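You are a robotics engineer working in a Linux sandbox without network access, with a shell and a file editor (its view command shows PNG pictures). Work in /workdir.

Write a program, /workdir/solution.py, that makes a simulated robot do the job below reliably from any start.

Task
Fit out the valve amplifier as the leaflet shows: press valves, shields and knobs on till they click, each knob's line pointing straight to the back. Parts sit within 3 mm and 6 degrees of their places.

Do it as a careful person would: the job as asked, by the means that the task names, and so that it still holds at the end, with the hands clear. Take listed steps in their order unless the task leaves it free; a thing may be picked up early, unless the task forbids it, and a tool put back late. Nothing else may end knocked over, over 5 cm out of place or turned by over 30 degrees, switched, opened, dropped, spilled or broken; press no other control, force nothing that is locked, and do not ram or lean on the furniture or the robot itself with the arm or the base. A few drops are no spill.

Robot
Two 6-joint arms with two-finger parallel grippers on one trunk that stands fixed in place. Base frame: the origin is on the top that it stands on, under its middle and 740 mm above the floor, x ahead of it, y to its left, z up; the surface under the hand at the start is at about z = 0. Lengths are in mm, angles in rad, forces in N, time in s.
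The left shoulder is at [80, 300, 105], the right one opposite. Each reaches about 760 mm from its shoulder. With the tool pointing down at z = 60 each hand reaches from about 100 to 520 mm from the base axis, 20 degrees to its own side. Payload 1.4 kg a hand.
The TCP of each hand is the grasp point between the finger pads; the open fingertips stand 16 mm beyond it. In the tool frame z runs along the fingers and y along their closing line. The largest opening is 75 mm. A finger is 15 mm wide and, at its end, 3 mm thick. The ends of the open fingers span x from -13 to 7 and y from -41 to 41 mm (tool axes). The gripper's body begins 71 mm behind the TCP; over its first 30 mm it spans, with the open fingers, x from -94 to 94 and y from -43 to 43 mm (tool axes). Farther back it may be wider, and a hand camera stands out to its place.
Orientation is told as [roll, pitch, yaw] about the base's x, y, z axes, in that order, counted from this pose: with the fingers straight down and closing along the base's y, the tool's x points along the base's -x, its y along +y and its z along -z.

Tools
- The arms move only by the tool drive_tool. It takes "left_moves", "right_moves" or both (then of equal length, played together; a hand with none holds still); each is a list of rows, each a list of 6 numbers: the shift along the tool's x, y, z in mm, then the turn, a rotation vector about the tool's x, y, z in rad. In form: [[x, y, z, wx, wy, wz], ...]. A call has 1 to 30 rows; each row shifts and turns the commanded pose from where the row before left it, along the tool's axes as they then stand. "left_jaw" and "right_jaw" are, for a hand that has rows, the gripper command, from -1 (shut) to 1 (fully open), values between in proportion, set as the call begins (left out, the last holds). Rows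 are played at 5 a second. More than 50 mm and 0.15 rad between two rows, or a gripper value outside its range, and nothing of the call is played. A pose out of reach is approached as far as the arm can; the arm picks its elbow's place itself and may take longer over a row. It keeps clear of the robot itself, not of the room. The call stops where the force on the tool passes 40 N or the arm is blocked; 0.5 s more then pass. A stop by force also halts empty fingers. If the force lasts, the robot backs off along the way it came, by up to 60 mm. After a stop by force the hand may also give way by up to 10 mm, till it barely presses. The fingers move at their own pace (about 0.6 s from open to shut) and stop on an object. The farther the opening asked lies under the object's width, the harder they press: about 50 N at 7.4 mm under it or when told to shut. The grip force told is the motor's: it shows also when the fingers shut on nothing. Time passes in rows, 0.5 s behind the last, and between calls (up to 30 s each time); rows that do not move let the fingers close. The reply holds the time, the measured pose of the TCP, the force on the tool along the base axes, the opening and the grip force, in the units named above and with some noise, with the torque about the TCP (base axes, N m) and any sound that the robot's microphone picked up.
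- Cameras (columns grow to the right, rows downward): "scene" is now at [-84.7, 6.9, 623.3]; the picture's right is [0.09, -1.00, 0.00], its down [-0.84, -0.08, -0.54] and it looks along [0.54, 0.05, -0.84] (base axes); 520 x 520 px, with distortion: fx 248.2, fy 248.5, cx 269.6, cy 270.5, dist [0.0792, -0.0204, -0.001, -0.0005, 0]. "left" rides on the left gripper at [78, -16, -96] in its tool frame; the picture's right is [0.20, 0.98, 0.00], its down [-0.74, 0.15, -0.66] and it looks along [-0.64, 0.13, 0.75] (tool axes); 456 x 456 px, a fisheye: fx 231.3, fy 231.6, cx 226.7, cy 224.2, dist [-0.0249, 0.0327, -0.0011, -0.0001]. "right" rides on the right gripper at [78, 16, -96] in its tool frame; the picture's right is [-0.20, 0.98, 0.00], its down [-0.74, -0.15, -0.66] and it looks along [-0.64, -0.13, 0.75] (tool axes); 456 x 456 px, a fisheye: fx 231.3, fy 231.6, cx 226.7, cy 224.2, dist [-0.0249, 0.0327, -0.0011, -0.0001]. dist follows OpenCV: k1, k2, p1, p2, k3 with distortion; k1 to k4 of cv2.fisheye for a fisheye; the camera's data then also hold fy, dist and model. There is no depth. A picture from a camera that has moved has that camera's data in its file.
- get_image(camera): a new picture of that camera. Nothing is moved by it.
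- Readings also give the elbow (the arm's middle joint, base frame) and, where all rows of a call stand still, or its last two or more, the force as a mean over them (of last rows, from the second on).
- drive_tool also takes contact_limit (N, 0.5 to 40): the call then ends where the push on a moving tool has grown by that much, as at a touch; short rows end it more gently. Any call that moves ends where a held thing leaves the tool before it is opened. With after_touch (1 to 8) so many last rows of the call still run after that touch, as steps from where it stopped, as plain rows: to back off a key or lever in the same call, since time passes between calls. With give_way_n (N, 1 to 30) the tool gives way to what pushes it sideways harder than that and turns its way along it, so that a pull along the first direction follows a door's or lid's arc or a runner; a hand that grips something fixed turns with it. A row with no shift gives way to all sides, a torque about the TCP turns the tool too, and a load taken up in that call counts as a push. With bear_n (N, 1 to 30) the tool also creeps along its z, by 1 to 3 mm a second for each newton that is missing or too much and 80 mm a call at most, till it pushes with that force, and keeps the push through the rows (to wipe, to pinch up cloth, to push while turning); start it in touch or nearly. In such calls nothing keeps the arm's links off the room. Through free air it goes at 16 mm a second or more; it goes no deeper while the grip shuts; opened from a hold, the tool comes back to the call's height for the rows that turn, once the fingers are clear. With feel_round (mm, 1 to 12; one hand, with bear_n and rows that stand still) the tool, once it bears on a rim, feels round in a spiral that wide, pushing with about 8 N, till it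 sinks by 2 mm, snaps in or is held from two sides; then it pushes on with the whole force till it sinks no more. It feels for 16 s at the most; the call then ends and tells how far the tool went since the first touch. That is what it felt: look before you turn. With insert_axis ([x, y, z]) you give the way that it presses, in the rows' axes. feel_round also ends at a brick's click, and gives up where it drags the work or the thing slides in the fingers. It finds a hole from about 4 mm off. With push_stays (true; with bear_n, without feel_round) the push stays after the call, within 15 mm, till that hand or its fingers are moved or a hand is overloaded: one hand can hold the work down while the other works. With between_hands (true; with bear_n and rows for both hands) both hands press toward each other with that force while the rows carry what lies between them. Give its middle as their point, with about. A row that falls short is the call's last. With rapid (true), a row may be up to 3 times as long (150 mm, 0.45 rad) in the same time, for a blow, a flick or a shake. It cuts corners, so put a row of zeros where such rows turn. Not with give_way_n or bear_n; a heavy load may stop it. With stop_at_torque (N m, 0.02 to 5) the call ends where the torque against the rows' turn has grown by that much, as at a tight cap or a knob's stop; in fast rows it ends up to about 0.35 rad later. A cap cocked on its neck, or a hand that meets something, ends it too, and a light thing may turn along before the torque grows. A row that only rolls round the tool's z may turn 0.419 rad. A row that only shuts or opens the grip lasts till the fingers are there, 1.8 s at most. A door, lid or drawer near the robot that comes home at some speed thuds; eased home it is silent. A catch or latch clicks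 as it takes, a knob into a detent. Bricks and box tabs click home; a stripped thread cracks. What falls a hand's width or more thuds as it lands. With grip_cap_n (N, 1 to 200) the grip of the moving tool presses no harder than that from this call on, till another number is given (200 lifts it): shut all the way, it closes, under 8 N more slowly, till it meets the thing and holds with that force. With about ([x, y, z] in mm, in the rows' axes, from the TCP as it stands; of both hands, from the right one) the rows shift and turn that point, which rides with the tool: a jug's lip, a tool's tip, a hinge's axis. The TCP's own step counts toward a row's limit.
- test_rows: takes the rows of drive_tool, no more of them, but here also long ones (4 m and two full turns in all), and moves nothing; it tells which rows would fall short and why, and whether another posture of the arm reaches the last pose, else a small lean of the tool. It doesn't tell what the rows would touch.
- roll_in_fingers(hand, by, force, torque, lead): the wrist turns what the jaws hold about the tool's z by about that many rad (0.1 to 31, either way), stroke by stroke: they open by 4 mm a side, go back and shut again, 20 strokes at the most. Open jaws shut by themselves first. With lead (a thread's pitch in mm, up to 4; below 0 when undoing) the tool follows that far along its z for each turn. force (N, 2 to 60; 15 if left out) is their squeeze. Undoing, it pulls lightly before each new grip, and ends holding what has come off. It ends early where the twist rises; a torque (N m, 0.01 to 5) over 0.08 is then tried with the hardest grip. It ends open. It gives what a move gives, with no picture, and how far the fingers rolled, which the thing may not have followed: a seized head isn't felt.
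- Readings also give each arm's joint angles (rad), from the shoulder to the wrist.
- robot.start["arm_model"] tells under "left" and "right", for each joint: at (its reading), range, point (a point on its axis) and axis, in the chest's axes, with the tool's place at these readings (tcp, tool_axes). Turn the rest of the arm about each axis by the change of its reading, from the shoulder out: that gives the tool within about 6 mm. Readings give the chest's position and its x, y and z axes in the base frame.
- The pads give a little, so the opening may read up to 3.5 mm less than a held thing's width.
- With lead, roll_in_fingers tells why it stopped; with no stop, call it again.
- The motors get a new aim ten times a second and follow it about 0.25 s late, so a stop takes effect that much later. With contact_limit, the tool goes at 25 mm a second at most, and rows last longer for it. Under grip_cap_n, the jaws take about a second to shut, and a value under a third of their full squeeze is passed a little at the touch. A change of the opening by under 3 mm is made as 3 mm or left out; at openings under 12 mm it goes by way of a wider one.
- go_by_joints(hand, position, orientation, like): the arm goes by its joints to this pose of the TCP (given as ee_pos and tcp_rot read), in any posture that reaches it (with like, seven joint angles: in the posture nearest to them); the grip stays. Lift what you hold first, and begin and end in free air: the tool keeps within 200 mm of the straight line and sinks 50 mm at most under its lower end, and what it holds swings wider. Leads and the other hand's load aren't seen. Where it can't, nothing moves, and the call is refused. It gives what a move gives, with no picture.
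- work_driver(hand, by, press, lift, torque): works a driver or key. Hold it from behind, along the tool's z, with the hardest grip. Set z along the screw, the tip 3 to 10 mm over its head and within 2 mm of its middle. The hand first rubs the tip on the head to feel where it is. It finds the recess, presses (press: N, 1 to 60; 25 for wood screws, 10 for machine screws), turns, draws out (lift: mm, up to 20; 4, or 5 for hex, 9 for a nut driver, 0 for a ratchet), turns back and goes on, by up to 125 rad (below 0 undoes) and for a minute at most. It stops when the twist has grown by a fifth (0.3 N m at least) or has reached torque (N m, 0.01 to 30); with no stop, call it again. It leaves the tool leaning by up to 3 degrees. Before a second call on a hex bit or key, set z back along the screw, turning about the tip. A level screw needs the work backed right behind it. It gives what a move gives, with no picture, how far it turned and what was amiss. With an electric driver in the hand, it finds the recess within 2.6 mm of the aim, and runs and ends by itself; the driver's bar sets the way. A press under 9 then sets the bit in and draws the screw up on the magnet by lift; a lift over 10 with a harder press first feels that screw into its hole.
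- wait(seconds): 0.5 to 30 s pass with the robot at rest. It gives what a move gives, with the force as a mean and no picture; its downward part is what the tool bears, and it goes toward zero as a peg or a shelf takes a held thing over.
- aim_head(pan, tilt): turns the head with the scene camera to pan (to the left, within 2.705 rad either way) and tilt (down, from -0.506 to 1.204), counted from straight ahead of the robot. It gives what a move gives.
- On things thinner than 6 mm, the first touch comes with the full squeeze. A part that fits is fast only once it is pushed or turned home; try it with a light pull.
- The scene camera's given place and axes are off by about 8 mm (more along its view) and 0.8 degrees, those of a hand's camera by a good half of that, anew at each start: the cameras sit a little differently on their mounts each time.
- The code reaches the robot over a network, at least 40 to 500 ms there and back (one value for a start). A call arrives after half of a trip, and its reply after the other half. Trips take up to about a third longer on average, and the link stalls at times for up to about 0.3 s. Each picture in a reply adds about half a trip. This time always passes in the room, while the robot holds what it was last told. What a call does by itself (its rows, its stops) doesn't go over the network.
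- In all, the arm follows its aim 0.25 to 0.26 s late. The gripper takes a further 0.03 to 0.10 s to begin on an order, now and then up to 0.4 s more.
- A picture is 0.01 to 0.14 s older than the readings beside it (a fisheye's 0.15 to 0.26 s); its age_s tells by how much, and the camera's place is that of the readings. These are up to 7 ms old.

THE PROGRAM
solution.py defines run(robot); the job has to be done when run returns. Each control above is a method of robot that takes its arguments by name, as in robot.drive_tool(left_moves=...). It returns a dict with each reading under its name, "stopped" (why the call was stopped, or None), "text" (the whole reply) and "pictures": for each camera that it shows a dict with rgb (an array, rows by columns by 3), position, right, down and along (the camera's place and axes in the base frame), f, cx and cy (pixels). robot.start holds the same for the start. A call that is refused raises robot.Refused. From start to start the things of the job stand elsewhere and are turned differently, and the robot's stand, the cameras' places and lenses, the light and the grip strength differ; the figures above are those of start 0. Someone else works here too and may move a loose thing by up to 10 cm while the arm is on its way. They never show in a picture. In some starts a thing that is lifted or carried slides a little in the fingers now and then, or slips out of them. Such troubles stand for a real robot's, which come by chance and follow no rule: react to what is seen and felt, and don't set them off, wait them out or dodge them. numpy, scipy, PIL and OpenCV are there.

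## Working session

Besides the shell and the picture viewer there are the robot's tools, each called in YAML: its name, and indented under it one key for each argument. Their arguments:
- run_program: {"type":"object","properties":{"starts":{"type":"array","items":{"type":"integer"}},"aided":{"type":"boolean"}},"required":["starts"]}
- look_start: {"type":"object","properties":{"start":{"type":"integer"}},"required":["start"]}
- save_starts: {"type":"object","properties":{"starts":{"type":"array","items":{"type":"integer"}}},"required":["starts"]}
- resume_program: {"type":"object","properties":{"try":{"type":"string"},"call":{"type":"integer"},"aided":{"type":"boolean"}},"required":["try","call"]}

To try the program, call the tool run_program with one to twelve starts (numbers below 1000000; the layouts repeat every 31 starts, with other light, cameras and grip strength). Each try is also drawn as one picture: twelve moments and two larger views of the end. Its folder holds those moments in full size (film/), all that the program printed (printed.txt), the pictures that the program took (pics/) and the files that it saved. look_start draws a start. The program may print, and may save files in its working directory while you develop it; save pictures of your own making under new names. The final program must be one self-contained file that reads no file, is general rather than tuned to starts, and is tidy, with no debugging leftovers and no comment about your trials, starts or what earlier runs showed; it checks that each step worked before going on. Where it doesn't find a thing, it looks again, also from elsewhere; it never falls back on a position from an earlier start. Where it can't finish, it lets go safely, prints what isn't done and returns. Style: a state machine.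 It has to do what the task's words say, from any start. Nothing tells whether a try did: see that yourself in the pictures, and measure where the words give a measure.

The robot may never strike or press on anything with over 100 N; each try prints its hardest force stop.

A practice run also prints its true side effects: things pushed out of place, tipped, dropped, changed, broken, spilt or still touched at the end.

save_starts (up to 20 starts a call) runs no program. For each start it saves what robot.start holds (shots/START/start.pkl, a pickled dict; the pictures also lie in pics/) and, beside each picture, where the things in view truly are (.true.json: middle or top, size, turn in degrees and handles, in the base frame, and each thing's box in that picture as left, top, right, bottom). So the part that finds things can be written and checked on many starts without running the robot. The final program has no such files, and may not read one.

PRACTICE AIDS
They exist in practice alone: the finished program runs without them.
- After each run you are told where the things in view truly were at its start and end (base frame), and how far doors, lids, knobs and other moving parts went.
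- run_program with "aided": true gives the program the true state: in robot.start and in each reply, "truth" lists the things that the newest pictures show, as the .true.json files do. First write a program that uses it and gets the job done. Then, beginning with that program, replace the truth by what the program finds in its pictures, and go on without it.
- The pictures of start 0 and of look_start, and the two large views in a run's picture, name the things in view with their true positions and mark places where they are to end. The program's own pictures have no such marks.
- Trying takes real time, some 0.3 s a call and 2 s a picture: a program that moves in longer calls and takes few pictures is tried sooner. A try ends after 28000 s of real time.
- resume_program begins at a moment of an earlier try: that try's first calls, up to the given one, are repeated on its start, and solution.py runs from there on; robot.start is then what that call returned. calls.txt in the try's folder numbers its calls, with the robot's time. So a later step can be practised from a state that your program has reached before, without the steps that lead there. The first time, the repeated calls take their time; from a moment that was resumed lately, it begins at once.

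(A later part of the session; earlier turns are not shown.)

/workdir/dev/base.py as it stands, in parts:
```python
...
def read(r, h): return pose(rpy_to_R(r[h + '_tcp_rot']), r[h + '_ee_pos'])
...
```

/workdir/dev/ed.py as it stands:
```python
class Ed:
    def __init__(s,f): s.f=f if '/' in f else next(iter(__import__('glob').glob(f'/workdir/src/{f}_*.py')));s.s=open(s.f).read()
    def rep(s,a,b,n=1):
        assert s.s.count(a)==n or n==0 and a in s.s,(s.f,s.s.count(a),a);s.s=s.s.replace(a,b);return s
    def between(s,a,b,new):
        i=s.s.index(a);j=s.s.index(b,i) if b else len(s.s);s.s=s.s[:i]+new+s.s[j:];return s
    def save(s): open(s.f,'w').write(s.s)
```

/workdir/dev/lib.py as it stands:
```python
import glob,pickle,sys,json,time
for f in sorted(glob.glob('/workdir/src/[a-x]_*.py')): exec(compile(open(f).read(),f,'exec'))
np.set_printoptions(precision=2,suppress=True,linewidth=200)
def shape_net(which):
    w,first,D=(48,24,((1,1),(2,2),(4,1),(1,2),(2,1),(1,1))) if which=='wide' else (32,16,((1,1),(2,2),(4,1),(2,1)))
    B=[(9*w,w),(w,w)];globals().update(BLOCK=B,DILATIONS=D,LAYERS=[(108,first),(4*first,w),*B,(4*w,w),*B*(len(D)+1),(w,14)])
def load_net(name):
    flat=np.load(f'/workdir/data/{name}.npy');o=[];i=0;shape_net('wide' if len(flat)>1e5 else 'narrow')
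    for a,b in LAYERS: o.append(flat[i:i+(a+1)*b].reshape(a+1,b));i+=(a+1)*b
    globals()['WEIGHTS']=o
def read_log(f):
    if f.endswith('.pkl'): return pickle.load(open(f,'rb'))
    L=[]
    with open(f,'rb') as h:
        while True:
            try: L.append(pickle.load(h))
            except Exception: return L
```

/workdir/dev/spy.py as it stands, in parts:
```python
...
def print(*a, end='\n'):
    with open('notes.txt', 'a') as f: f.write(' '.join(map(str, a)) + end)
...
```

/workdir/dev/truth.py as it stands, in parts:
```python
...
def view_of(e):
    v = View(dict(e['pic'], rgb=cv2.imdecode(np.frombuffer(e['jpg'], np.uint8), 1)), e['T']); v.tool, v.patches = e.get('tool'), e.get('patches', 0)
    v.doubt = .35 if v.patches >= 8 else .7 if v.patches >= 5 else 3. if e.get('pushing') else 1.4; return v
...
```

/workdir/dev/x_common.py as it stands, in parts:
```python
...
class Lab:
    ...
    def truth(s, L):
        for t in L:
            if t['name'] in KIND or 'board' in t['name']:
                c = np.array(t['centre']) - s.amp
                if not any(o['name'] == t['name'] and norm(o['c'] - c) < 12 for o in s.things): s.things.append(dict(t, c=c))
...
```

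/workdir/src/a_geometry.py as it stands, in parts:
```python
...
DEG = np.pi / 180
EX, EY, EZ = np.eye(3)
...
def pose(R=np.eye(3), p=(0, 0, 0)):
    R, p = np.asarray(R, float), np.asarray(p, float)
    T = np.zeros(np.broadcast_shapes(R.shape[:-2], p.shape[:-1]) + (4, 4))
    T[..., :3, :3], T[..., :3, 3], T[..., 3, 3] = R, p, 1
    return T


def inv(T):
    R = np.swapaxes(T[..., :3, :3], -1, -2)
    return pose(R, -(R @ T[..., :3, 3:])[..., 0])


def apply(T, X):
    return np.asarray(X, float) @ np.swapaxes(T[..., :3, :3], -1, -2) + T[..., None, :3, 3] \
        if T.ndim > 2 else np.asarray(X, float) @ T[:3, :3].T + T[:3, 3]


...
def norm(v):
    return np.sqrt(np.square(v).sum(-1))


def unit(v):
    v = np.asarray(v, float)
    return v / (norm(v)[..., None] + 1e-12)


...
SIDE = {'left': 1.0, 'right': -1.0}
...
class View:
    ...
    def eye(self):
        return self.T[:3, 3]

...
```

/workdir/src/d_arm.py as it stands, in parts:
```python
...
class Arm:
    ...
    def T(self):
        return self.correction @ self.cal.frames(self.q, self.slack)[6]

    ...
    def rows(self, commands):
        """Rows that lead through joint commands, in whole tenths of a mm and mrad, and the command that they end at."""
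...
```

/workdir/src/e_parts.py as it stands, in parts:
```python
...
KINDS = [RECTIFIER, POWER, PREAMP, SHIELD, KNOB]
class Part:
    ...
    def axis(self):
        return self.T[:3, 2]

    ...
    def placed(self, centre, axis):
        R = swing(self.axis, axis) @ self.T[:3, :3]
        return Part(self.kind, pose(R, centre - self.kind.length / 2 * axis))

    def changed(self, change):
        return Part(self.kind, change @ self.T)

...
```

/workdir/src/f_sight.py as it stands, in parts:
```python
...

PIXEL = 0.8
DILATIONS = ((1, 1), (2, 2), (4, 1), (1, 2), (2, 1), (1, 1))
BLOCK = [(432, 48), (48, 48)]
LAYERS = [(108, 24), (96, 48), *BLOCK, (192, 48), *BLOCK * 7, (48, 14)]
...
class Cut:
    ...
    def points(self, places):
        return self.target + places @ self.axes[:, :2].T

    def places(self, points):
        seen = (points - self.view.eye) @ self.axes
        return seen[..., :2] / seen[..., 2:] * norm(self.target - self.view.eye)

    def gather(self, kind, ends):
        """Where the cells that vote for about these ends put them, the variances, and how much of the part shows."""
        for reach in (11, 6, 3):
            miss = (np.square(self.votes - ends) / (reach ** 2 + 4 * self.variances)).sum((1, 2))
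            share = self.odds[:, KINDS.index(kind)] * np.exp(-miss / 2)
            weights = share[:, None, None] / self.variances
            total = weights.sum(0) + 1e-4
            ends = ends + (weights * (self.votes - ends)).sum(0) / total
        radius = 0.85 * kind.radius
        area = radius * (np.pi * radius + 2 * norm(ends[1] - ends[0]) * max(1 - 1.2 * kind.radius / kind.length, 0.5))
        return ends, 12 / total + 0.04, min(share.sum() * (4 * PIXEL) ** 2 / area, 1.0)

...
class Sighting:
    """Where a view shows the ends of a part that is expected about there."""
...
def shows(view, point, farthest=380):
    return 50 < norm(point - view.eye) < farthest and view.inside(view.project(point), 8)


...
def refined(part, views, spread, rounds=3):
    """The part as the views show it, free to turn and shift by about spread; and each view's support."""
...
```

```bash
cd /workdir; cat src/a_geometry.py; cat dev/t_cal.py | head -40
```

```text
import base64
import copy
import zlib
from collections import namedtuple
from contextlib import suppress
from itertools import chain, islice

import cv2
import numpy as np
from scipy.optimize import least_squares
from scipy.spatial.transform import Rotation

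DEG = np.pi / 180
EX, EY, EZ = np.eye(3)


# ---------------------------------------------------------------- geometry

def rot(v):
    return cv2.Rodrigues(np.asarray(v, float))[0]


def rotvec(R):
    return Rotation.from_matrix(R).as_rotvec()


def pose(R=np.eye(3), p=(0, 0, 0)):
    R, p = np.asarray(R, float), np.asarray(p, float)
    T = np.zeros(np.broadcast_shapes(R.shape[:-2], p.shape[:-1]) + (4, 4))
    T[..., :3, :3], T[..., :3, 3], T[..., 3, 3] = R, p, 1
    return T


def inv(T):
    R = np.swapaxes(T[..., :3, :3], -1, -2)
    return pose(R, -(R @ T[..., :3, 3:])[..., 0])


def apply(T, X):
    return np.asarray(X, float) @ np.swapaxes(T[..., :3, :3], -1, -2) + T[..., None, :3, 3] \
        if T.ndim > 2 else np.asarray(X, float) @ T[:3, :3].T + T[:3, 3]


def moved(T, shift):
    return pose(T[..., :3, :3], T[..., :3, 3] + shift)


def nudged(T, x):
    """T turned by the rotation vector x[:3] and shifted by x[3:], in its own axes."""
    return T @ pose(rot(x[:3]), x[3:])


def norm(v):
    return np.sqrt(np.square(v).sum(-1))


def unit(v):
    v = np.asarray(v, float)
    return v / (norm(v)[..., None] + 1e-12)


def wrap(angle):
    return (angle + np.pi) % (2 * np.pi) - np.pi


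def turn(axis, angle):
    """Rotations about a coordinate axis (0, 1 or 2) for an array of angles."""
    c, s = np.cos(angle), np.sin(angle)
    i, j = (axis + 1) % 3, (axis + 2) % 3
    R = np.zeros(np.shape(angle) + (3, 3))
    R[..., axis, axis], R[..., i, i], R[..., j, j], R[..., i, j], R[..., j, i] = 1, c, c, -s, s
    return R


def frame_along(axis, hint=(0.8, 0.6, 0)):
    """Rotations that take z to the given axes, and x as near to the hint as can be."""
    y = unit(np.cross(axis, hint))
    return np.stack([np.cross(y, axis), y, axis], -1)


def swing(a, b):
    """The least rotation that takes the direction a to b."""
    normal = np.cross(a, b)
    return rot(unit(normal) * np.arctan2(norm(normal), a @ b))


# ---------------------------------------------------------------- kinematics
# Joints: azimuth, shoulder, elbow, wrist pitch, wrist yaw, roll; the frame sits under the arm's base axis.

SIDE = {'left': 1.0, 'right': -1.0}
DOWN = np.diag([-1.0, 1.0, -1.0])
JOINT_AXIS = (2, 1, 1, 1, 2, 0)
JOINT_AT = np.array([[0, 0, 0], [20, 0, 105], [0, 0, 264], [245, 0, 60], [74, 0, 0], [0, 0, 0]], float)
JOINT_LOW = np.array([-2.3, -1.535, -0.95, -1.535, -1.3, -2.059])
JOINT_HIGH = np.array([2.3, 2.059, 1.483, 1.535, 1.3, 2.059])
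FLANGE = pose([[0, 0, 1], [0, 1, 0], [-1, 0, 0]], [166.3, 0, -44])
LINK_MASSES = [(1, (0, 0, 189), 1.4), (2, (177, 0, 43), 0.9), (3, (74, 0, 0), 0.45), (4, (35, 0, 0), 0.35),
               (5, (76, 0, -4), 0.6)]


def links(q):
    """Frames of the six links and of the tool, for joint angles (..., 6)."""
    T, frames = np.eye(4), []
    for i in range(6):
        T = T @ pose(turn(JOINT_AXIS[i], q[..., i]), JOINT_AT[i])
        frames.append(T)
    return np.stack(frames + [T @ FLANGE], -3)


def joint_axes(frames):
    return np.stack([frames[..., i, :3, JOINT_AXIS[i]] for i in range(6)], -2)


def jacobian(frames, point):
    """Rows 0 to 2: how the joints move a point that rides on the tool; rows 3 to 5: how they turn it."""
    axes = joint_axes(frames)
    return np.swapaxes(np.concatenate([np.cross(axes, point[..., None, :] - frames[..., :6, :3, 3]), axes], -1), -1, -2)


def gravity_torque(frames):
    axes, torque = joint_axes(frames), 0
    for link, at, mass in LINK_MASSES:
        lever = (frames[..., link, :3, :] @ [*at, 1])[..., None, :] - frames[..., :6, :3, 3]
        torque = torque + (np.arange(6) <= link) * (axes * np.cross(lever, -9.81e-3 * mass * EZ)).sum(-1)
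    return torque


def solve_joints(T):
    """Joint angles for tool poses (..., 4, 4); where a pose is out of reach, the elbow is out of range."""
    upper, fore, bend = 264.0, np.hypot(245, 60), np.arctan2(60, 245)
    x, z = T[..., :3, 0], T[..., :3, 2]
    wrist = T[..., :3, 3] - 166.3 * z - 44.0 * x - 105 * EZ
    azimuth = np.arctan2(wrist[..., 1], wrist[..., 0])
    axes = turn(2, azimuth)
    out, side = axes[..., 0], axes[..., 1]
    yaw = np.arcsin(np.clip((z * side).sum(-1), -1, 1))
    pitch = np.arctan2(-z[..., 2], (z * out).sum(-1))
    normal = out * np.sin(pitch)[..., None] + EZ * np.cos(pitch)[..., None]
    roll = np.arctan2((x * np.cross(normal, z)).sum(-1), -(x * normal).sum(-1))
    reach, height = norm(wrist[..., :2]) - 20 - 74 * np.cos(pitch), wrist[..., 2] + 74 * np.sin(pitch)
    span = np.hypot(reach, height)
    cosine = (upper ** 2 + span ** 2 - fore ** 2) / (2 * upper * span)
    shoulder = np.arctan2(reach, height) - np.arccos(np.clip(cosine, -1, 1))
    slope = np.arctan2(upper * np.cos(shoulder) - height, reach - upper * np.sin(shoulder)) + bend
    return np.stack([azimuth, shoulder, slope - shoulder, pitch - slope, yaw, roll], -1)


def joint_margin(q):
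    return np.minimum(q - JOINT_LOW, JOINT_HIGH - q).min(-1)


def tool_axes(heading, tilt=0.0, lean=0.0):
    """Fingers down with the camera behind, facing heading; tilt swings them forward, lean to the left."""
    heading, tilt, lean = np.broadcast_arrays(heading, tilt, lean)
    return turn(2, heading) @ turn(0, lean) @ turn(1, -tilt) @ DOWN


def camera_mount(side):
    along, right = unit([-0.6433, 0.1332 * side, 0.7539]), np.array([0.203 * side, 0.9792, 0])
    right = unit(right - along * (along @ right))
    return pose(np.column_stack([right, np.cross(along, right), along]), [78.25, -16.2 * side, -96.1])


# ---------------------------------------------------------------- cameras

def given_pose(picture):
    u, _, vt = np.linalg.svd(np.column_stack([picture['right'], picture['down'], picture['along']]))
    return pose(u @ vt, picture['position'])


def sample(image, uv, method=cv2.INTER_LINEAR):
    uv = np.asarray(uv, np.float32)
    flat = uv.reshape(-1, 2)
    padded = np.concatenate([flat, np.zeros((-len(flat) % 512, 2), np.float32)]).reshape(-1, 512, 2)
    values = cv2.remap(image, padded, None, method).reshape(-1, *image.shape[2:])
    return values[:len(flat)].reshape(uv.shape[:-1] + image.shape[2:])


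class View:
    """A picture, with its lens and the pose T of its camera."""

    def __init__(self, picture, T):
        self.rgb, self.T = np.asarray(picture['rgb']), T
        self.focal = np.array([picture['f'], picture['fy']])
        self.centre = np.array([picture['cx'], picture['cy']])
        self.dist = np.asarray(picture['dist'], float)
        self.fisheye = picture['model'] == 'fisheye'
        self.level = np.log(self.rgb[::4, ::4] + np.float32(10)).mean()

    @property
    def eye(self):
        return self.T[:3, 3]

    def within(self, frame):
        """The same view, told in another frame."""
        view = copy.copy(self)
        view.T = inv(frame) @ self.T
        return view

    def project(self, X, T=None):
        T = self.T if T is None else T
        c, k = (np.asarray(X, float) - T[:3, 3]) @ T[:3, :3], self.dist
        if self.fisheye:
            r = norm(c[..., :2]) + 1e-9
            t = np.arctan2(r, c[..., 2])
            t2 = np.minimum(t * t, 2.5)
            ab = c[..., :2] * (t * (1 + t2 * (k[0] + t2 * (k[1] + t2 * (k[2] + t2 * k[3])))) / r)[..., None]
        else:
            ab = c[..., :2] / np.maximum(c[..., 2:], 1e-3)
            r2 = np.minimum(np.square(ab).sum(-1, keepdims=True), 3.0)
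            tangential = k[[3, 2]]
            ab = ab * (1 + r2 * (k[0] + r2 * (k[1] + r2 * k[4])) + 2 * (ab @ tangential)[..., None]) + r2 * tangential
        return ab * self.focal + self.centre

    def rays(self, uv):
        ab, k = (np.asarray(uv, float) - self.centre) / self.focal, self.dist
        if self.fisheye:
            r = norm(ab)[..., None] + 1e-9
            t = r
            for _ in range(6):
                t2 = t * t
                t = r / (1 + t2 * (k[0] + t2 * (k[1] + t2 * (k[2] + t2 * k[3]))))
            d = np.concatenate([ab / r * np.sin(t), np.cos(t)], -1)
        else:
            ab = cv2.undistortPoints(ab.reshape(-1, 1, 2), np.eye(3), k).reshape(ab.shape)
            d = unit(np.concatenate([ab, np.ones_like(ab[..., :1])], -1))
        return d @ self.T[:3, :3].T

    def on_plane(self, uv, z):
        d = self.rays(uv)
        return self.eye + d * (z - self.eye[2]) / d[..., 2:]

    def inside(self, uv, border=4):
        within = ((uv > border) & (uv < self.rgb.shape[0] - 1 - border)).all(-1)
        return within & (norm(uv - self.centre) < 268 - border) if self.fisheye else within
exec(open('/workdir/dev/lib.py').read())
for s in range(31):
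    st=pickle.load(open(f'shots/{s}/start.pkl','rb'));p=st['pictures']['scene']
    W=locate_amplifier(View(p,given_pose(p)))
    print(s,None if W is None else (W[:2,3],round(np.arctan2(W[1,0],W[0,0])/DEG)),end=' | ')
print()
for run in ('008_start3','008_start8','008_start15'):
    L=pickle.load(open(f'runs/{run}/log.pkl','rb'))
    st=L[0]['start'];p=st['pictures']['scene'];W=locate_amplifier(View(p,given_pose(p)))
    amp=[t for e in L if e.get('truth') for t in e['truth'] if 'chassis' in t['name']][0]['centre']
    for h,s in SIDE.items():
        B=pose(p=[60,300*s,0]);cal=Calibration(s,inv(W)@B);qp=None;slack=np.zeros(6);out=[];t0=time.time()
        for e in L:
            if e.get('cam')==h:
                p=e['pic'];q=solve_joints(inv(B)@given_pose(p)@inv(camera_mount(s)))
                if qp is not None: slack=np.clip(slack+(q-qp)/cal.MEAN[12:18],-1,1)
                qp=q
                T,J=cal.camera(q,slack);v=View(p,T)
                T2,n,H=track_print(v,J@cal.covariance@J.T+cal.NOISE)
                out.append((n,norm(T2[:3,3]-T[:3,3]),norm(rotvec(T2[:3,:3]@T[:3,:3].T))/DEG))
                if n>=8: cal.learn(q,slack,T2,H)
        out=np.array(out);print(run,h,time.time()-t0);print(out[:22].T.round(1)); print(np.median(out[10:],0))
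        v=cal.values;b=inv(B)@pose(p=[*amp[:2],0])@cal.base
        print('off',v[:6]/DEG,'flex',v[6:12]/DEG,'back',v[12:18]/DEG,'mount',v[18:21]/DEG,v[21:24],'base',rotvec(b[:3,:3])/DEG,b[:3,3])
```

```bash
cd /workdir; cat > dev/p_marks.py <<'E'
import os;os.environ['OPENBLAS_NUM_THREADS']='1'
exec(open('dev/lib.py').read()); exec(open('dev/truth.py').read());load_net('net1')
out={}
for f in sys.argv[1:]:
    name=os.path.basename(f)[:-4];L=read_log(f);S=pickle.load(open(f'sets/{name}.idx','rb'));rows=[]
    for e,s in zip(L,S):
        marks=[]
        if not e['held'] and e['patches']<5:
            v=view_of(e)
            for l in sorted([l for l in s['labs'] if l['why'] in('stand','lying')],key=lambda l:norm(l['c']-v.eye))[:4]:
                if not shows(v,l['c'],270): continue
                p=Part(KINDS[l['k']],np.eye(4)).placed(l['c'],l['a']);g=Sighting(v,p)
                if g.share>.55: marks.append((l['k'],p.ends,unit(g.cut.points(g.ends)-v.eye)@v.T[:3,:3],g.share))
        rows.append(dict(q=e['q'],cam=e['cam'],T=e['T'],patches=e['patches'],tag=e['tag'],pushing=e['pushing'],held=bool(e['held']),marks=marks,amp=e['amp'],tool=e['tool']))
    out[name]=rows;print(name,sum(bool(r['marks']) for r in rows),flush=True)
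pickle.dump(out,open('/tmp/marks.pkl','wb'))
E
time python3 dev/p_marks.py data/024*.log
```

```text
024_start32 78
024_start34 95
024_start35 44
024_start36 88
024_start38 44
024_start39 81
024_start42 95
024_start45 62
024_start46 70
024_start47 84
024_start48 182
024_start53 68
real	0m44.985s
user	0m35.764s
sys	0m0.868s
```

```bash
cd /workdir; cat > dev/t_ext.py <<'E'
import os;os.environ['OPENBLAS_NUM_THREADS']='1'
exec(open('dev/lib.py').read())
D=pickle.load(open('/tmp/marks.pkl','rb'))
# triangulation error in z from logged poses: per mark, the miss of the ray at the true point (world), and its elevation
rows=[]
for name,R in D.items():
    for cam in SIDE:
        A=np.zeros((3,3));b=np.zeros(3);n=0;M=[]
        for r in R:
            if r['cam']!=cam: continue
            for k,ends,rays,share in r['marks']:
                d=rays@r['T'][:3,:3].T;eye=r['T'][:3,3]
                for p,u in zip(ends,d):
                    P=np.eye(3)-np.outer(u,u);A+=P;b+=P@(eye-p);n+=1;M.append(norm(P@(eye-p)))
        if n: print(name,cam,n,'mean shift',np.linalg.solve(A,b),'miss',np.percentile(M,[50,90]))
E
python3 dev/t_ext.py
```

```text
024_start32 left 144 mean shift [ 0.06 -0.11  0.66] miss [1.   2.88]
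024_start32 right 160 mean shift [ 0.02 -0.91  0.21] miss [1.38 3.31]
024_start34 left 108 mean shift [0.47 0.35 0.17] miss [0.96 1.8 ]
024_start34 right 346 mean shift [-0.06 -0.2   0.55] miss [1.53 2.57]
024_start35 left 158 mean shift [-0.33 -0.94  0.6 ] miss [1.22 2.74]
024_start35 right 48 mean shift [-0.22 -0.49  0.78] miss [1.24 2.51]
024_start36 left 166 mean shift [-0.06  0.17  0.21] miss [0.77 1.61]
024_start36 right 238 mean shift [ 0.23 -1.14  0.49] miss [1.45 3.  ]
024_start38 left 108 mean shift [0.22 0.22 0.13] miss [0.89 1.71]
024_start38 right 114 mean shift [-0.79  1.46 -1.09] miss [1.47 5.85]
024_start39 left 158 mean shift [-0.38 -0.33  0.88] miss [0.95 2.31]
024_start39 right 226 mean shift [ 0.38 -0.05  0.65] miss [1.21 2.35]
024_start42 left 134 mean shift [-0.37  0.25  0.01] miss [1.03 2.12]
024_start42 right 260 mean shift [-0.51  0.33  0.51] miss [1.24 2.48]
024_start45 left 148 mean shift [-0.54  0.4   0.21] miss [0.93 1.9 ]
024_start45 right 168 mean shift [-0.03  0.54  0.3 ] miss [1.23 3.31]
024_start46 left 220 mean shift [-0.11  0.19  0.35] miss [0.79 1.67]
024_start46 right 146 mean shift [ 0.34 -0.95  0.97] miss [1.46 2.76]
024_start47 left 126 mean shift [0.33 0.3  0.14] miss [0.87 1.58]
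024_start47 right 268 mean shift [-0.3  -0.31  0.76] miss [1.25 2.68]
024_start48 left 430 mean shift [-1.14  0.62  0.73] miss [1.59 2.88]
024_start48 right 34 mean shift [ 0.4  -0.12  0.74] miss [0.7 2.2]
024_start53 left 162 mean shift [-0.15  0.31 -0.05] miss [0.95 1.91]
024_start53 right 140 mean shift [0.45 0.32 0.01] miss [1.15 2.47]
```

```bash
cd /workdir; cat > dev/t_scale.py <<'E'
import os;os.environ['OPENBLAS_NUM_THREADS']='1'
exec(open('dev/lib.py').read()); exec(open('dev/truth.py').read())
V=[];rng=np.random.default_rng(0)
for f in sorted(glob.glob(sys.argv[1])):
    name=os.path.basename(f)[:-4];L=read_log(f);S=pickle.load(open(f'sets/{name}.idx','rb'))
    for i in rng.permutation(len(L))[:110]:
        e,s=L[i],S[i];v=view_of(e)
        for l in sorted([l for l in s['labs'] if l['why'] in('stand','lying','held') and (l['why']=='held' or not e['held'])],key=lambda l:norm(l['c']-v.eye))[:2]:
            if shows(v,l['c'],300): V.append((dict(e),l,'own' if l['why']=='held' and s['own'] else l['why']))
for net in sys.argv[2:]:
    load_net(net);R={}
    for e,l,why in V:
        v=view_of(e);p=Part(KINDS[l['k']],np.eye(4)).placed(l['c'],l['a']);g=Sighting(v,p);t=g.cut.places(p.ends)
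        if g.share>.4: R.setdefault((l['k'],why),[]).append([*(g.ends-t).ravel(),norm(g.ends[1]-g.ends[0])-norm(t[1]-t[0]),np.sqrt(np.diag(np.linalg.inv(g.whiten.T@g.whiten))[1]-v.doubt**2)])
    print(net)
    for (k,why),r in sorted(R.items()):
        r=np.array(r);m=np.median(r,0);print(' ',KINDS[k].name[:6],why,len(r),'median',m[:5],'mad',1.48*np.median(np.abs(r-m),0)[:5],'claimed',m[5].round(2))
E
time python3 dev/t_scale.py 'data/024_start3*.log' net1a net1; cat data/net2.log
```

```text
net1a
  rectif held 7 median [-0.03 -0.79 -0.06  0.3  -1.03] mad [0.36 0.64 0.32 1.1  1.36] claimed 0.27
  rectif own 16 median [-0.04 -0.48 -0.38 -0.57  0.1 ] mad [0.14 1.06 0.49 0.64 0.9 ] claimed 0.27
  rectif stand 22 median [-0.31  0.2  -0.33  0.06  0.48] mad [0.55 1.47 0.48 0.87 1.46] claimed 0.27
  power  held 14 median [-0.04 -0.27  0.49 -0.58  0.07] mad [0.29 1.61 1.13 1.   1.41] claimed 0.31
  power  own 20 median [-0.15 -0.43 -0.04 -1.12  0.84] mad [0.2  0.45 0.34 0.54 0.66] claimed 0.27
  power  stand 43 median [-0.05  1.12 -0.42 -1.16  2.25] mad [0.42 0.6  0.84 1.26 1.67] claimed 0.25
  preamp held 28 median [ 0.23  0.13 -0.03 -1.52  2.47] mad [0.97 1.2  2.03 2.08 1.76] claimed 0.48
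  preamp lying 29 median [-0.51  1.04  0.07 -1.46  2.44] mad [0.83 1.39 1.29 0.95 1.03] claimed 0.27
  preamp own 40 median [ 0.15  0.7  -0.13 -0.74  1.5 ] mad [0.48 1.21 0.38 1.16 1.76] claimed 0.33
  preamp stand 61 median [ 0.01  0.5  -0.15 -1.2   1.87] mad [0.56 0.82 0.68 0.89 1.2 ] claimed 0.25
  shield held 116 median [ 0.18  1.24 -0.03  0.1   1.44] mad [1.05 1.99 1.77 2.71 1.86] claimed 0.38
  shield lying 39 median [-0.13 -0.11 -0.34 -1.74  2.29] mad [1.12 1.3  1.24 2.   1.43] claimed 0.25
  shield own 159 median [ 0.01  1.4   0.18 -0.46  1.8 ] mad [0.5  1.16 0.54 0.7  0.75] claimed 0.3
  shield stand 43 median [ 0.03  1.61  0.29 -0.    1.76] mad [0.35 1.47 0.39 0.5  1.07] claimed 0.26
  knob held 5 median [ 0.08 -0.43  0.2   0.65 -0.77] mad [0.38 0.24 0.34 0.7  0.49] claimed 0.31
  knob lying 2 median [-0.31  0.63 -0.94 -0.77  1.42] mad [0.7  2.82 0.99 1.93 4.74] claimed 0.46
  knob own 5 median [-0.07  1.01 -0.11  0.66  0.47] mad [0.3  0.36 0.07 0.1  1.46] claimed 0.31
  knob stand 53 median [ 0.4   0.75  0.49 -0.16  0.8 ] mad [0.89 1.12 0.67 0.81 1.43] claimed 0.29
net1
  rectif held 7 median [-0.13 -0.18 -0.29 -0.98 -0.16] mad [0.26 0.55 0.45 0.94 1.3 ] claimed 0.24
  rectif own 16 median [-0.13 -0.67 -0.04 -0.17 -0.76] mad [0.27 0.49 0.62 0.59 0.51] claimed 0.24
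  rectif stand 22 median [-0.18 -0.54 -0.17  0.12 -0.65] mad [0.49 0.69 0.48 0.97 0.6 ] claimed 0.24
  power  held 14 median [-0.05 -0.36  0.33  0.18 -0.48] mad [0.39 1.2  0.96 0.9  0.95] claimed 0.27
  power  own 20 median [-0.07 -0.33  0.   -0.2  -0.08] mad [0.22 0.31 0.35 0.3  0.19] claimed 0.24
  power  stand 44 median [-0.07  0.36 -0.3   0.1   0.41] mad [0.46 0.56 0.77 0.99 1.2 ] claimed 0.23
  preamp held 28 median [ 0.31 -0.5  -0.32 -0.58  0.44] mad [0.92 1.   1.85 1.42 2.27] claimed 0.45
  preamp lying 29 median [-0.36  0.44  0.3  -0.42  0.91] mad [0.84 0.85 1.01 0.92 0.7 ] claimed 0.24
  preamp own 40 median [ 0.14  0.25 -0.13  0.04  0.57] mad [0.47 1.11 0.55 0.56 1.03] claimed 0.29
  preamp stand 61 median [-0.02  0.18 -0.1  -0.34  0.57] mad [0.56 0.73 0.86 0.99 1.12] claimed 0.23
  shield held 115 median [0.1  1.06 0.   0.89 0.26] mad [1.11 1.81 1.29 2.56 1.75] claimed 0.33
  shield lying 39 median [-0.2   0.15 -0.35 -0.22  0.7 ] mad [1.12 1.37 1.13 1.6  1.18] claimed 0.24
  shield own 159 median [0.02 0.33 0.13 0.19 0.29] mad [0.49 0.77 0.49 0.43 0.78] claimed 0.27
  shield stand 43 median [0.01 0.93 0.33 0.29 0.55] mad [0.37 1.07 0.45 0.53 1.  ] claimed 0.24
  knob held 5 median [ 0.07  0.02  0.15 -0.29  0.  ] mad [0.53 0.16 0.29 0.26 0.48] claimed 0.27
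  knob lying 3 median [-0.09  0.14 -0.02  0.45 -0.37] mad [1.04 0.07 2.71 0.13 1.39] claimed 0.41
  knob own 5 median [-0.34  0.46 -0.15  0.33  0.13] mad [0.44 0.85 0.1  0.17 1.07] claimed 0.28
  knob stand 53 median [0.42 0.39 0.33 0.12 0.26] mad [0.95 0.92 0.89 0.71 0.82] claimed 0.23
17560 10831.519963855593
100 15s ce 0.203 err 1.22 pooled [0.97 1.42 1.07 1.55]
real	0m38.031s
user	0m30.191s
sys	0m0.449s
```

```bash
cd /workdir; python3 - <<'E'
exec(open('dev/ed.py').read())
e=Ed('src/f_sight.py')
e.rep("return ends, 12 / total + 0.04, min","return ends, 12 / total + FLOOR, min")
e.rep("PIXEL = 0.8\n","PIXEL = 0.8\nFLOOR = np.square([0.2, 0.2])\n")
e.save()
E
for v in "0.2,0.2" "0.35,0.6" "0.5,0.9"; do echo "FLOOR=np.square([$v])" > /tmp/x_$v.py; echo $v; X=/tmp/x_$v.py N=8 python3 dev/t_hold.py net1 data/024_start{32,36,39,45,47,53}.log; done
```

```text
0.2,0.2
rectif 16 centre xy [0.8  1.46] z [0.3  0.54] tilt [0.56 1.17] foot 16 [1.05 1.45]
power  30 centre xy [0.75 1.18] z [0.32 0.68] tilt [0.54 1.78] foot 30 [0.5  0.76]
preamp 53 centre xy [0.79 1.57] z [0.37 1.05] tilt [1.05 2.71] foot 53 [0.93 2.26]
shield 134 centre xy [0.61 1.41] z [0.45 1.02] tilt [0.76 1.87] foot 132 [0.8  1.77]
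knob 21 centre xy [0.56 0.95] z [0.15 0.84] tilt [0.51 4.81] foot 21 [0.82 1.03]
0.35,0.6
rectif 16 centre xy [0.7 1.3] z [0.32 0.53] tilt [0.53 1.37] foot 16 [0.68 1.59]
power  30 centre xy [0.57 1.06] z [0.42 0.62] tilt [0.46 1.85] foot 30 [0.47 0.74]
preamp 53 centre xy [0.65 1.42] z [0.33 0.96] tilt [0.91 2.99] foot 53 [0.86 2.22]
shield 134 centre xy [0.59 1.31] z [0.61 1.13] tilt [0.74 1.94] foot 132 [0.86 1.97]
knob 21 centre xy [0.7  1.03] z [0.15 0.87] tilt [0.83 2.44] foot 21 [0.69 1.07]
0.5,0.9
rectif 16 centre xy [0.9  1.44] z [0.26 0.45] tilt [0.48 1.57] foot 16 [0.47 1.74]
power  30 centre xy [0.7  1.12] z [0.36 0.65] tilt [0.51 1.87] foot 30 [0.45 0.83]
preamp 53 centre xy [0.54 1.36] z [0.35 1.07] tilt [0.89 2.83] foot 53 [0.89 2.07]
shield 134 centre xy [0.62 1.39] z [0.65 1.29] tilt [0.76 2.06] foot 132 [0.92 1.99]
knob 21 centre xy [0.71 1.09] z [0.23 0.87] tilt [0.63 1.93] foot 21 [0.74 1.13]
```

```bash
cd /workdir; cat > dev/t_insp.py <<'E'
import os;os.environ['OPENBLAS_NUM_THREADS']='1'
exec(open('dev/lib.py').read()); exec(open('dev/truth.py').read());load_net(sys.argv[1])
G=[]
for f in sys.argv[2:]:
    name=os.path.basename(f)[:-4];L=read_log(f);S=pickle.load(open(f'sets/{name}.idx','rb'));cur=[];seen=[]
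    for i,e in enumerate(L):
        if e['tag']=='inspect': cur.append(i)
        elif cur:
            j=next((j for j in range(i,min(i+4,len(L))) if L[j]['tag']=='pick'),None)
            if j is not None:
                tip=apply(L[j]['tool'],48*EZ);l=min(S[cur[-1]]['labs'],key=lambda l:norm(l['c']-tip))
                if l['a'] is not None and abs(l['c'][1])>150 and all(norm(l['c']-c)>3 for c in seen): seen.append(l['c']);G.append(([L[k] for k in cur[-3:]],l))
            cur=[]
for fl in ([.2,.2],[.3,.55],[.4,.9]):
    FLOOR=np.square(fl);R=[]
    for V,l in G:
        true=Part(KINDS[l['k']],np.eye(4)).placed(l['c'],l['a']);p,s=refined(true.changed(pose(p=[2,-2,2])),[view_of(e) for e in V],(25,25,25,10,10,10),4)
        R.append([l['k'],l['why']=='lying',norm((p.centre-true.centre)[:2]),(p.centre-true.centre)[2],np.arccos(min(p.axis@true.axis,1))/DEG])
    R=np.array(R);print(fl)
    for m,n in((R[:,1]==0,'stand'),(R[:,1]==1,'lying')): r=R[m];print(' ',n,len(r),'xy',np.percentile(r[:,2],[50,90,100]),'z',np.percentile(r[:,3],[0,10,50,90,100]),'axis',np.percentile(r[:,4],[50,90,100]))
E
python3 dev/t_insp.py net1 data/024*.log
```

```text
[0.2, 0.2]
  stand 76 xy [0.95 1.77 3.14] z [-3.62 -1.79  0.33  1.93  2.99] axis [ 0.48  1.49 25.34]
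  lying 47 xy [1.21 2.68 3.85] z [-1.92 -0.54  1.95  3.93  5.55] axis [1.19 4.25 9.38]
[0.3, 0.55]
  stand 76 xy [0.8  1.49 2.83] z [-2.44 -1.2   0.15  1.52  2.15] axis [0.49 1.34 9.73]
  lying 47 xy [0.98 1.9  3.79] z [-0.84 -0.03  1.43  2.8   4.4 ] axis [1.12 3.85 9.32]
[0.4, 0.9]
  stand 76 xy [0.75 1.42 2.7 ] z [-1.76 -1.09  0.12  1.08  1.87] axis [0.52 1.49 9.78]
  lying 47 xy [0.87 1.71 3.73] z [-0.32  0.01  1.15  2.42  3.92] axis [1.21 3.6  9.36]
```

```bash
cd /workdir; python3 - <<'E'
exec(open('dev/ed.py').read())
e=Ed('src/f_sight.py')
e.rep("return ends, 12 / total + FLOOR, min","return ends, 12 / total + np.square([0.35, 0.7]), min")
e.rep("FLOOR = np.square([0.2, 0.2])\n","")
e.save()
E
cat dev/t_plan.py; cat src/c_space.py; cat dev/ed.py; cat data/net2.log
```

```text
import os;os.environ['OPENBLAS_NUM_THREADS']='1'
exec(open('dev/lib.py').read()); exec(open('dev/truth.py').read())
class R:
    def __init__(s,st): s.start=st
st=pickle.load(open(f'shots/0/start.pkl','rb'));LAY=pickle.load(open('data/layouts.tab','rb'))
def setup(i):
    amp,parts=LAY[i%31];j=Job(R(st));j.table=Table(pose(p=amp));j.arms=[Arm(j.robot,h,pose(p=amp)) for h in SIDE];j.rng=np.random.default_rng(i)
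    for a in j.arms: a.q=a.rest
    j.table.boards={s:pose(p=[0,295*s,0]) for s in(-1,1)};j.searches=9;j.reviewed=True
    j.table.loose=[rough_part(dict(name=n,centre=c,tilt=t,yaw=y),0,1 if i//31%2 else -1) for n,c,t,y in parts]
    return j
phi=lambda g:int(round(np.arctan2(-g[2,0],-g[2,2])/DEG))
if __name__=='__main__':
  for i in map(int,sys.argv[1:]):
    j=setup(i);out=f'{i}:';T0=time.time()
    for k in KINDS:
        for s in [s for s in SEATS if s.kind is k][:j.table.lacking(k)]: j.table.fitted.append(s)
    for n in range(30):
        t0=time.time()
        if j.choose()!=j.inspect: break
        try: j.make_plan()
        except Setback: 
            out+=f' [{j.part.kind.name[:3]} {j.part.centre.round()} NONE]'
            if j.part.tries>2: break
            continue
        p=j.plan;k=p.part.kind;j.table.loose.remove(p.part);lim=p.seat and p.arm.push_limit(p.arm.readings_for(p.goal_tool),p.seat.ends[0]);weak=p.seat and lim<k.snap-3
        if p.cost>14 or weak or not p.seat or p.part.tilt>.1: out+=f" {k.name[:3]}{'L'*int(p.part.tilt>.1)}({p.arm.name[0]}{p.cost:.0f}@{phi(p.grasp)}"+(f' weak{lim:.0f}' if weak else '' if p.seat else f' rest{p.goal.tilt/DEG:.0f}')+(' ENDS' if p.grip is k.by_ends else ' narrow' if p.opening<p.grip.width+10 else '')+')'
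        if weak: j.table.loose.append(Part(k,moved(p.seat.T,5*EZ),p.part.tries//2))
        elif p.seat: j.table.fitted.append(p.seat)
        else:
            q=Part(k,p.goal.T) if k is not KNOB or p.goal.tilt>1 else p.goal.placed(p.goal.centre*[1,1,0]+(9+j.table.ground(p.goal.centre))*EZ,EZ)
            j.table.loose.append(Part(k,q.T if k is KNOB else Part(k,np.eye(4)).placed(q.centre,q.axis).T,p.part.tries))
    print(out,len(j.table.fitted),f'legs {n} {time.time()-T0:.0f}s',flush=True)


# ---------------------------------------------------------------- free space

def spheres(radius, *spans):
    """Spheres (x, y, z, radius) on a grid; each span is a number or (first, last, count)."""
    axes = [np.linspace(*span) if isinstance(span, tuple) else [span] for span in spans]
    return np.stack(np.meshgrid(*axes, [radius]), -1).reshape(-1, 4)


# A finger's slices along the tool's z: z, back edge, thickness.
FINGER_SLICES = [(14, -10, 4), (10, -15, 5), (5, -19, 6), (0, -23, 7), (-6, -27, 9), (-13, -33, 11), (-21, -39, 14),
                 (-31, -48, 18), (-43, -58, 23)]
FINGER = np.concatenate([spheres(t / 2, (5 - t / 2, back + t / 2, 4), t / 2, z) for z, back, t in FINGER_SLICES])
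PALM = np.concatenate([spheres(16, (-12, -88, 4), (-32, 32, 4), -67), spheres(32, -44, 0, (-95, -170, 4)),
                       spheres(18, -82, 0, -90)])
# Spheres that ride on the links, by link.
LINK_SPHERES = {0: spheres(48, (0, 20, 2), 0, (45, 105, 2)), 1: spheres(42, 0, 0, (50, 264, 6)),
                2: np.concatenate([spheres(36, (20, 200, 6), 0, 58), spheres(42, 245, 0, 60)]),
                3: np.concatenate([spheres(35, 74, 0, (0, 70, 3)), spheres(35, 35, 0, 45)])}


def hand_spheres(side, opening):
    finger = FINGER + [0, opening / 2, 0, 0]
    slider = spheres(15, (-10, -55, 3), opening / 2 + 12, -62)
    camera = np.concatenate([spheres(21, 82, -17 * side, -104), spheres(10, (55, -5, 5), -8 * side, -114)])
    return np.concatenate([finger, finger * [1, -1, 1, 1], slider, slider * [1, -1, 1, 1], PALM, camera])


class Box:
    def __init__(self, T, half):
        self.T, self.half, self.centre, self.reach = T, np.asarray(half, float), T[:3, 3], norm(np.asarray(half))

    def distance(self, X):
        d = np.abs((X - self.centre) @ self.T[:3, :3]) - self.half
        return norm(np.maximum(d, 0)) + np.minimum(d.max(-1), 0)


def block(low, high):
    return Box(pose(p=np.add(low, high) / 2), np.subtract(high, low) / 2)


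class Rod:
    def __init__(self, start, end, radius):
        self.centre, self.axis, self.half = np.add(start, end) / 2, unit(np.subtract(end, start)), norm(np.subtract(end, start)) / 2
        self.radius, self.reach = radius, np.hypot(self.half, radius)

    def distance(self, X):
        d = X - self.centre
        along = d @ self.axis
        out, over = np.sqrt(np.maximum(np.square(d).sum(-1) - along ** 2, 0)) - self.radius, np.abs(along) - self.half
        return np.hypot(np.maximum(out, 0), np.maximum(over, 0)) + np.minimum(np.maximum(out, over), 0)


class Cluster:
    def __init__(self, balls):
        self.points, self.radii, self.centre = balls[:, :3], balls[:, 3], balls[:, :3].mean(0)
        self.reach = (norm(self.points - self.centre) + self.radii).max()

    def distance(self, X):
        square = np.square(X).sum(1)[:, None] - 2 * X @ self.points.T + np.square(self.points).sum(1)
        return (np.sqrt(square.clip(0)) - self.radii).min(1)


def placed_cluster(T, balls, margin=0.0):
    return Cluster(np.column_stack([apply(T, balls[:, :3]), balls[:, 3] + margin]))


def gaps(X, radii, obstacles, far=30.0):
    """How far each of the spheres with centres X (..., 3) stays from the obstacles and the table, up to far."""
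    flat, radii = X.reshape(-1, 3), np.broadcast_to(radii, X.shape[:-1]).ravel()
    gap, square = np.minimum(flat[:, 2] - radii, far), np.square(flat).sum(1)
    low, high = flat.min(0), flat.max(0)
    for obstacle in obstacles:
        c = obstacle.centre
        if norm(c - c.clip(low, high)) < obstacle.reach + far + 50:
            near = np.flatnonzero(square - 2 * flat @ c + c @ c < np.square(far + radii + obstacle.reach))
            gap[near] = np.minimum(gap[near], obstacle.distance(flat[near]) - radii[near])
    return gap.reshape(X.shape[:-1])


def unhidden(eyes, targets, obstacles, nearest=0.14):
    return gaps(targets + (eyes - targets) * np.geomspace(nearest, 0.8, 20)[:, None, None], 0, obstacles).min(0) > 1


# What the hand must stay clear of on its own arm, by link; None is the frame of the base.
OWN_BODY = {None: [block([-60, -96, -10], [37, 96, 55])],
            0: [Rod([-10, 0, 0], [-10, 0, 120], 55)],
            1: [Rod([0, -26, 0], [0, 26, 0], 44), Rod([0, 0, 0], [0, 0, 264], 33)]}
AMPLIFIER = [block([-97, -171, 0], [96, 171, DECK]), block([-110, -171, 10], [-90, 171, 45]),
             block([13, 88, DECK], [87, 160, 113]), block([13, -160, DECK], [87, -88, 113]),
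             *(Rod(p * [1, 1, 0], p, r) for r, places in ((17.5, LARGE_SOCKETS), (12.5, SMALL_SOCKETS), (6, SHAFTS))
               for p in places)]
LEAFLET = Box(pose(turn(1, 19 * DEG), [266, 0, 130]), [6, 300, 146])
LEADS = [block([120, -535, 0], [197, -406, 14]), block([-35, -535, 0], [120, -410, 4])]


class Space:
    """The room for one arm, with its present opening and load, among a list of obstacles."""

    def __init__(self, arm, obstacles, opening=None, load=None):
        self.arm, self.obstacles = arm, obstacles
        self.hand = hand_spheres(arm.side, arm.opening if opening is None else opening)
        if load is not None:
            self.hand = np.concatenate([self.hand, load])

    def gaps(self, q):
        """For joint angles (n, 6): the gaps of the hand's spheres, and the least of the links' and on the own arm."""
        frames = self.arm.cal.frames(q)
        hand, wrist = apply(frames[:, 6], self.hand[:, :3]), apply(frames[:, 3], LINK_SPHERES[3][:, :3])
        room = np.min([gaps(apply(frames[:, link], LINK_SPHERES[link][:, :3]), LINK_SPHERES[link][:, 3], self.obstacles).min(1)
                       for link in (1, 2, 3)], 0)
        outer = self.hand[:, 3] > 6
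        X, radii = np.concatenate([hand[:, outer], wrist], 1), np.concatenate([self.hand[outer, 3], LINK_SPHERES[3][:, 3]])
        for link, solids in OWN_BODY.items():
            local = apply(inv(self.arm.cal.base if link is None else frames[:, link]), X)
            for solid in solids:
                room = np.minimum(room, 4 * ((solid.distance(local) - radii).min(1) - 9))
        return gaps(hand, self.hand[:, 3], self.obstacles), room

    def clearances(self, q):
        """The room of the fingers, of the rest of the hand with its load, of the links, and within the joints' ranges."""
        hand, room = self.gaps(q)
        return np.column_stack([hand[:, :2 * len(FINGER)].min(1), hand[:, 2 * len(FINGER):].min(1), room, 400 * joint_margin(q)])

    def route(self, start, goal, rng, margin=14.0):
        """Joint angles from start to goal with straight, clear ways between them, or None."""
        ends = np.array([start, goal])
        at_ends = self.clearances(ends)

        def free(q):
            wanted = (at_ends - 0.5 + 0.08 * travel(q[:, None] - ends)[..., None]).min(1).clip(max=margin)
            return (self.clearances(q) > wanted).all(1)

        def open_way(a, b):
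            q = np.linspace(a, b, int(travel(b - a) / 14) + 2)
            return free(q[len(q) // 8::4]).all() and free(q).all()

        if open_way(start, goal):
            return [start, goal]
        trees = [[start]], [[goal]]
        for attempt in range(300):
            spread = min(0.15 + attempt / 100, 1.0) * np.array([0.5, 0.6, 0.6, 1, 0.7, 0.7])
            side = attempt % 2
            centre = trees[side][rng.integers(len(trees[side]))][-1] if attempt % 6 > 3 else \
                start + rng.uniform(-0.1, 1.1) * (goal - start)
            choices = centre + spread * (rng.normal(size=(6, 6)) - [0, 0.5, 0.5, 0, 0, 0])
            for q in choices[free(choices)][:1]:
                nearest = [min(tree, key=lambda way: travel(way[-1] - q)) for tree in trees]
                linked = [open_way(way[-1], q) for way in nearest]
                if all(linked):
                    return shortened(nearest[0] + [q] + nearest[1][::-1], open_way, rng)
                for tree, way, reached in zip(trees, nearest, linked):
                    if reached:
                        tree.append(way + [q])
        return None


def travel(dq):
    """About how far the hand moves, in mm, for a change of the joint angles."""
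    return norm(dq * [400, 400, 400, 250, 180, 130])


def shortened(way, open_way, rng):
    for _ in range(12):
        if len(way) < 3:
            break
        i, j = np.sort(rng.choice(len(way) - 1, 2, replace=False))
        a, b = (way[k] + rng.choice([end, rng.random()]) * (way[k + 1] - way[k]) for k, end in ((i, 0), (j, 1)))
        if open_way(a, b):
            way = way[:i + 1] + [a, b] + way[j + 1:]
            way = way[:1] + [q for before, q in zip(way, way[1:]) if travel(q - before) > 1e-6]
    return way
class Ed:
    def __init__(s,f): s.f=f if '/' in f else next(iter(__import__('glob').glob(f'/workdir/src/{f}_*.py')));s.s=open(s.f).read()
    def rep(s,a,b,n=1):
        assert s.s.count(a)==n or n==0 and a in s.s,(s.f,s.s.count(a),a);s.s=s.s.replace(a,b);return s
    def between(s,a,b,new):
        i=s.s.index(a);j=s.s.index(b,i) if b else len(s.s);s.s=s.s[:i]+new+s.s[j:];return s
    def save(s): open(s.f,'w').write(s.s)
17560 10831.519963855593
100 15s ce 0.203 err 1.22 pooled [0.97 1.42 1.07 1.55]
2000 341s ce 0.249 err 1.40 pooled [1.07 1.61 1.19 1.62]
```

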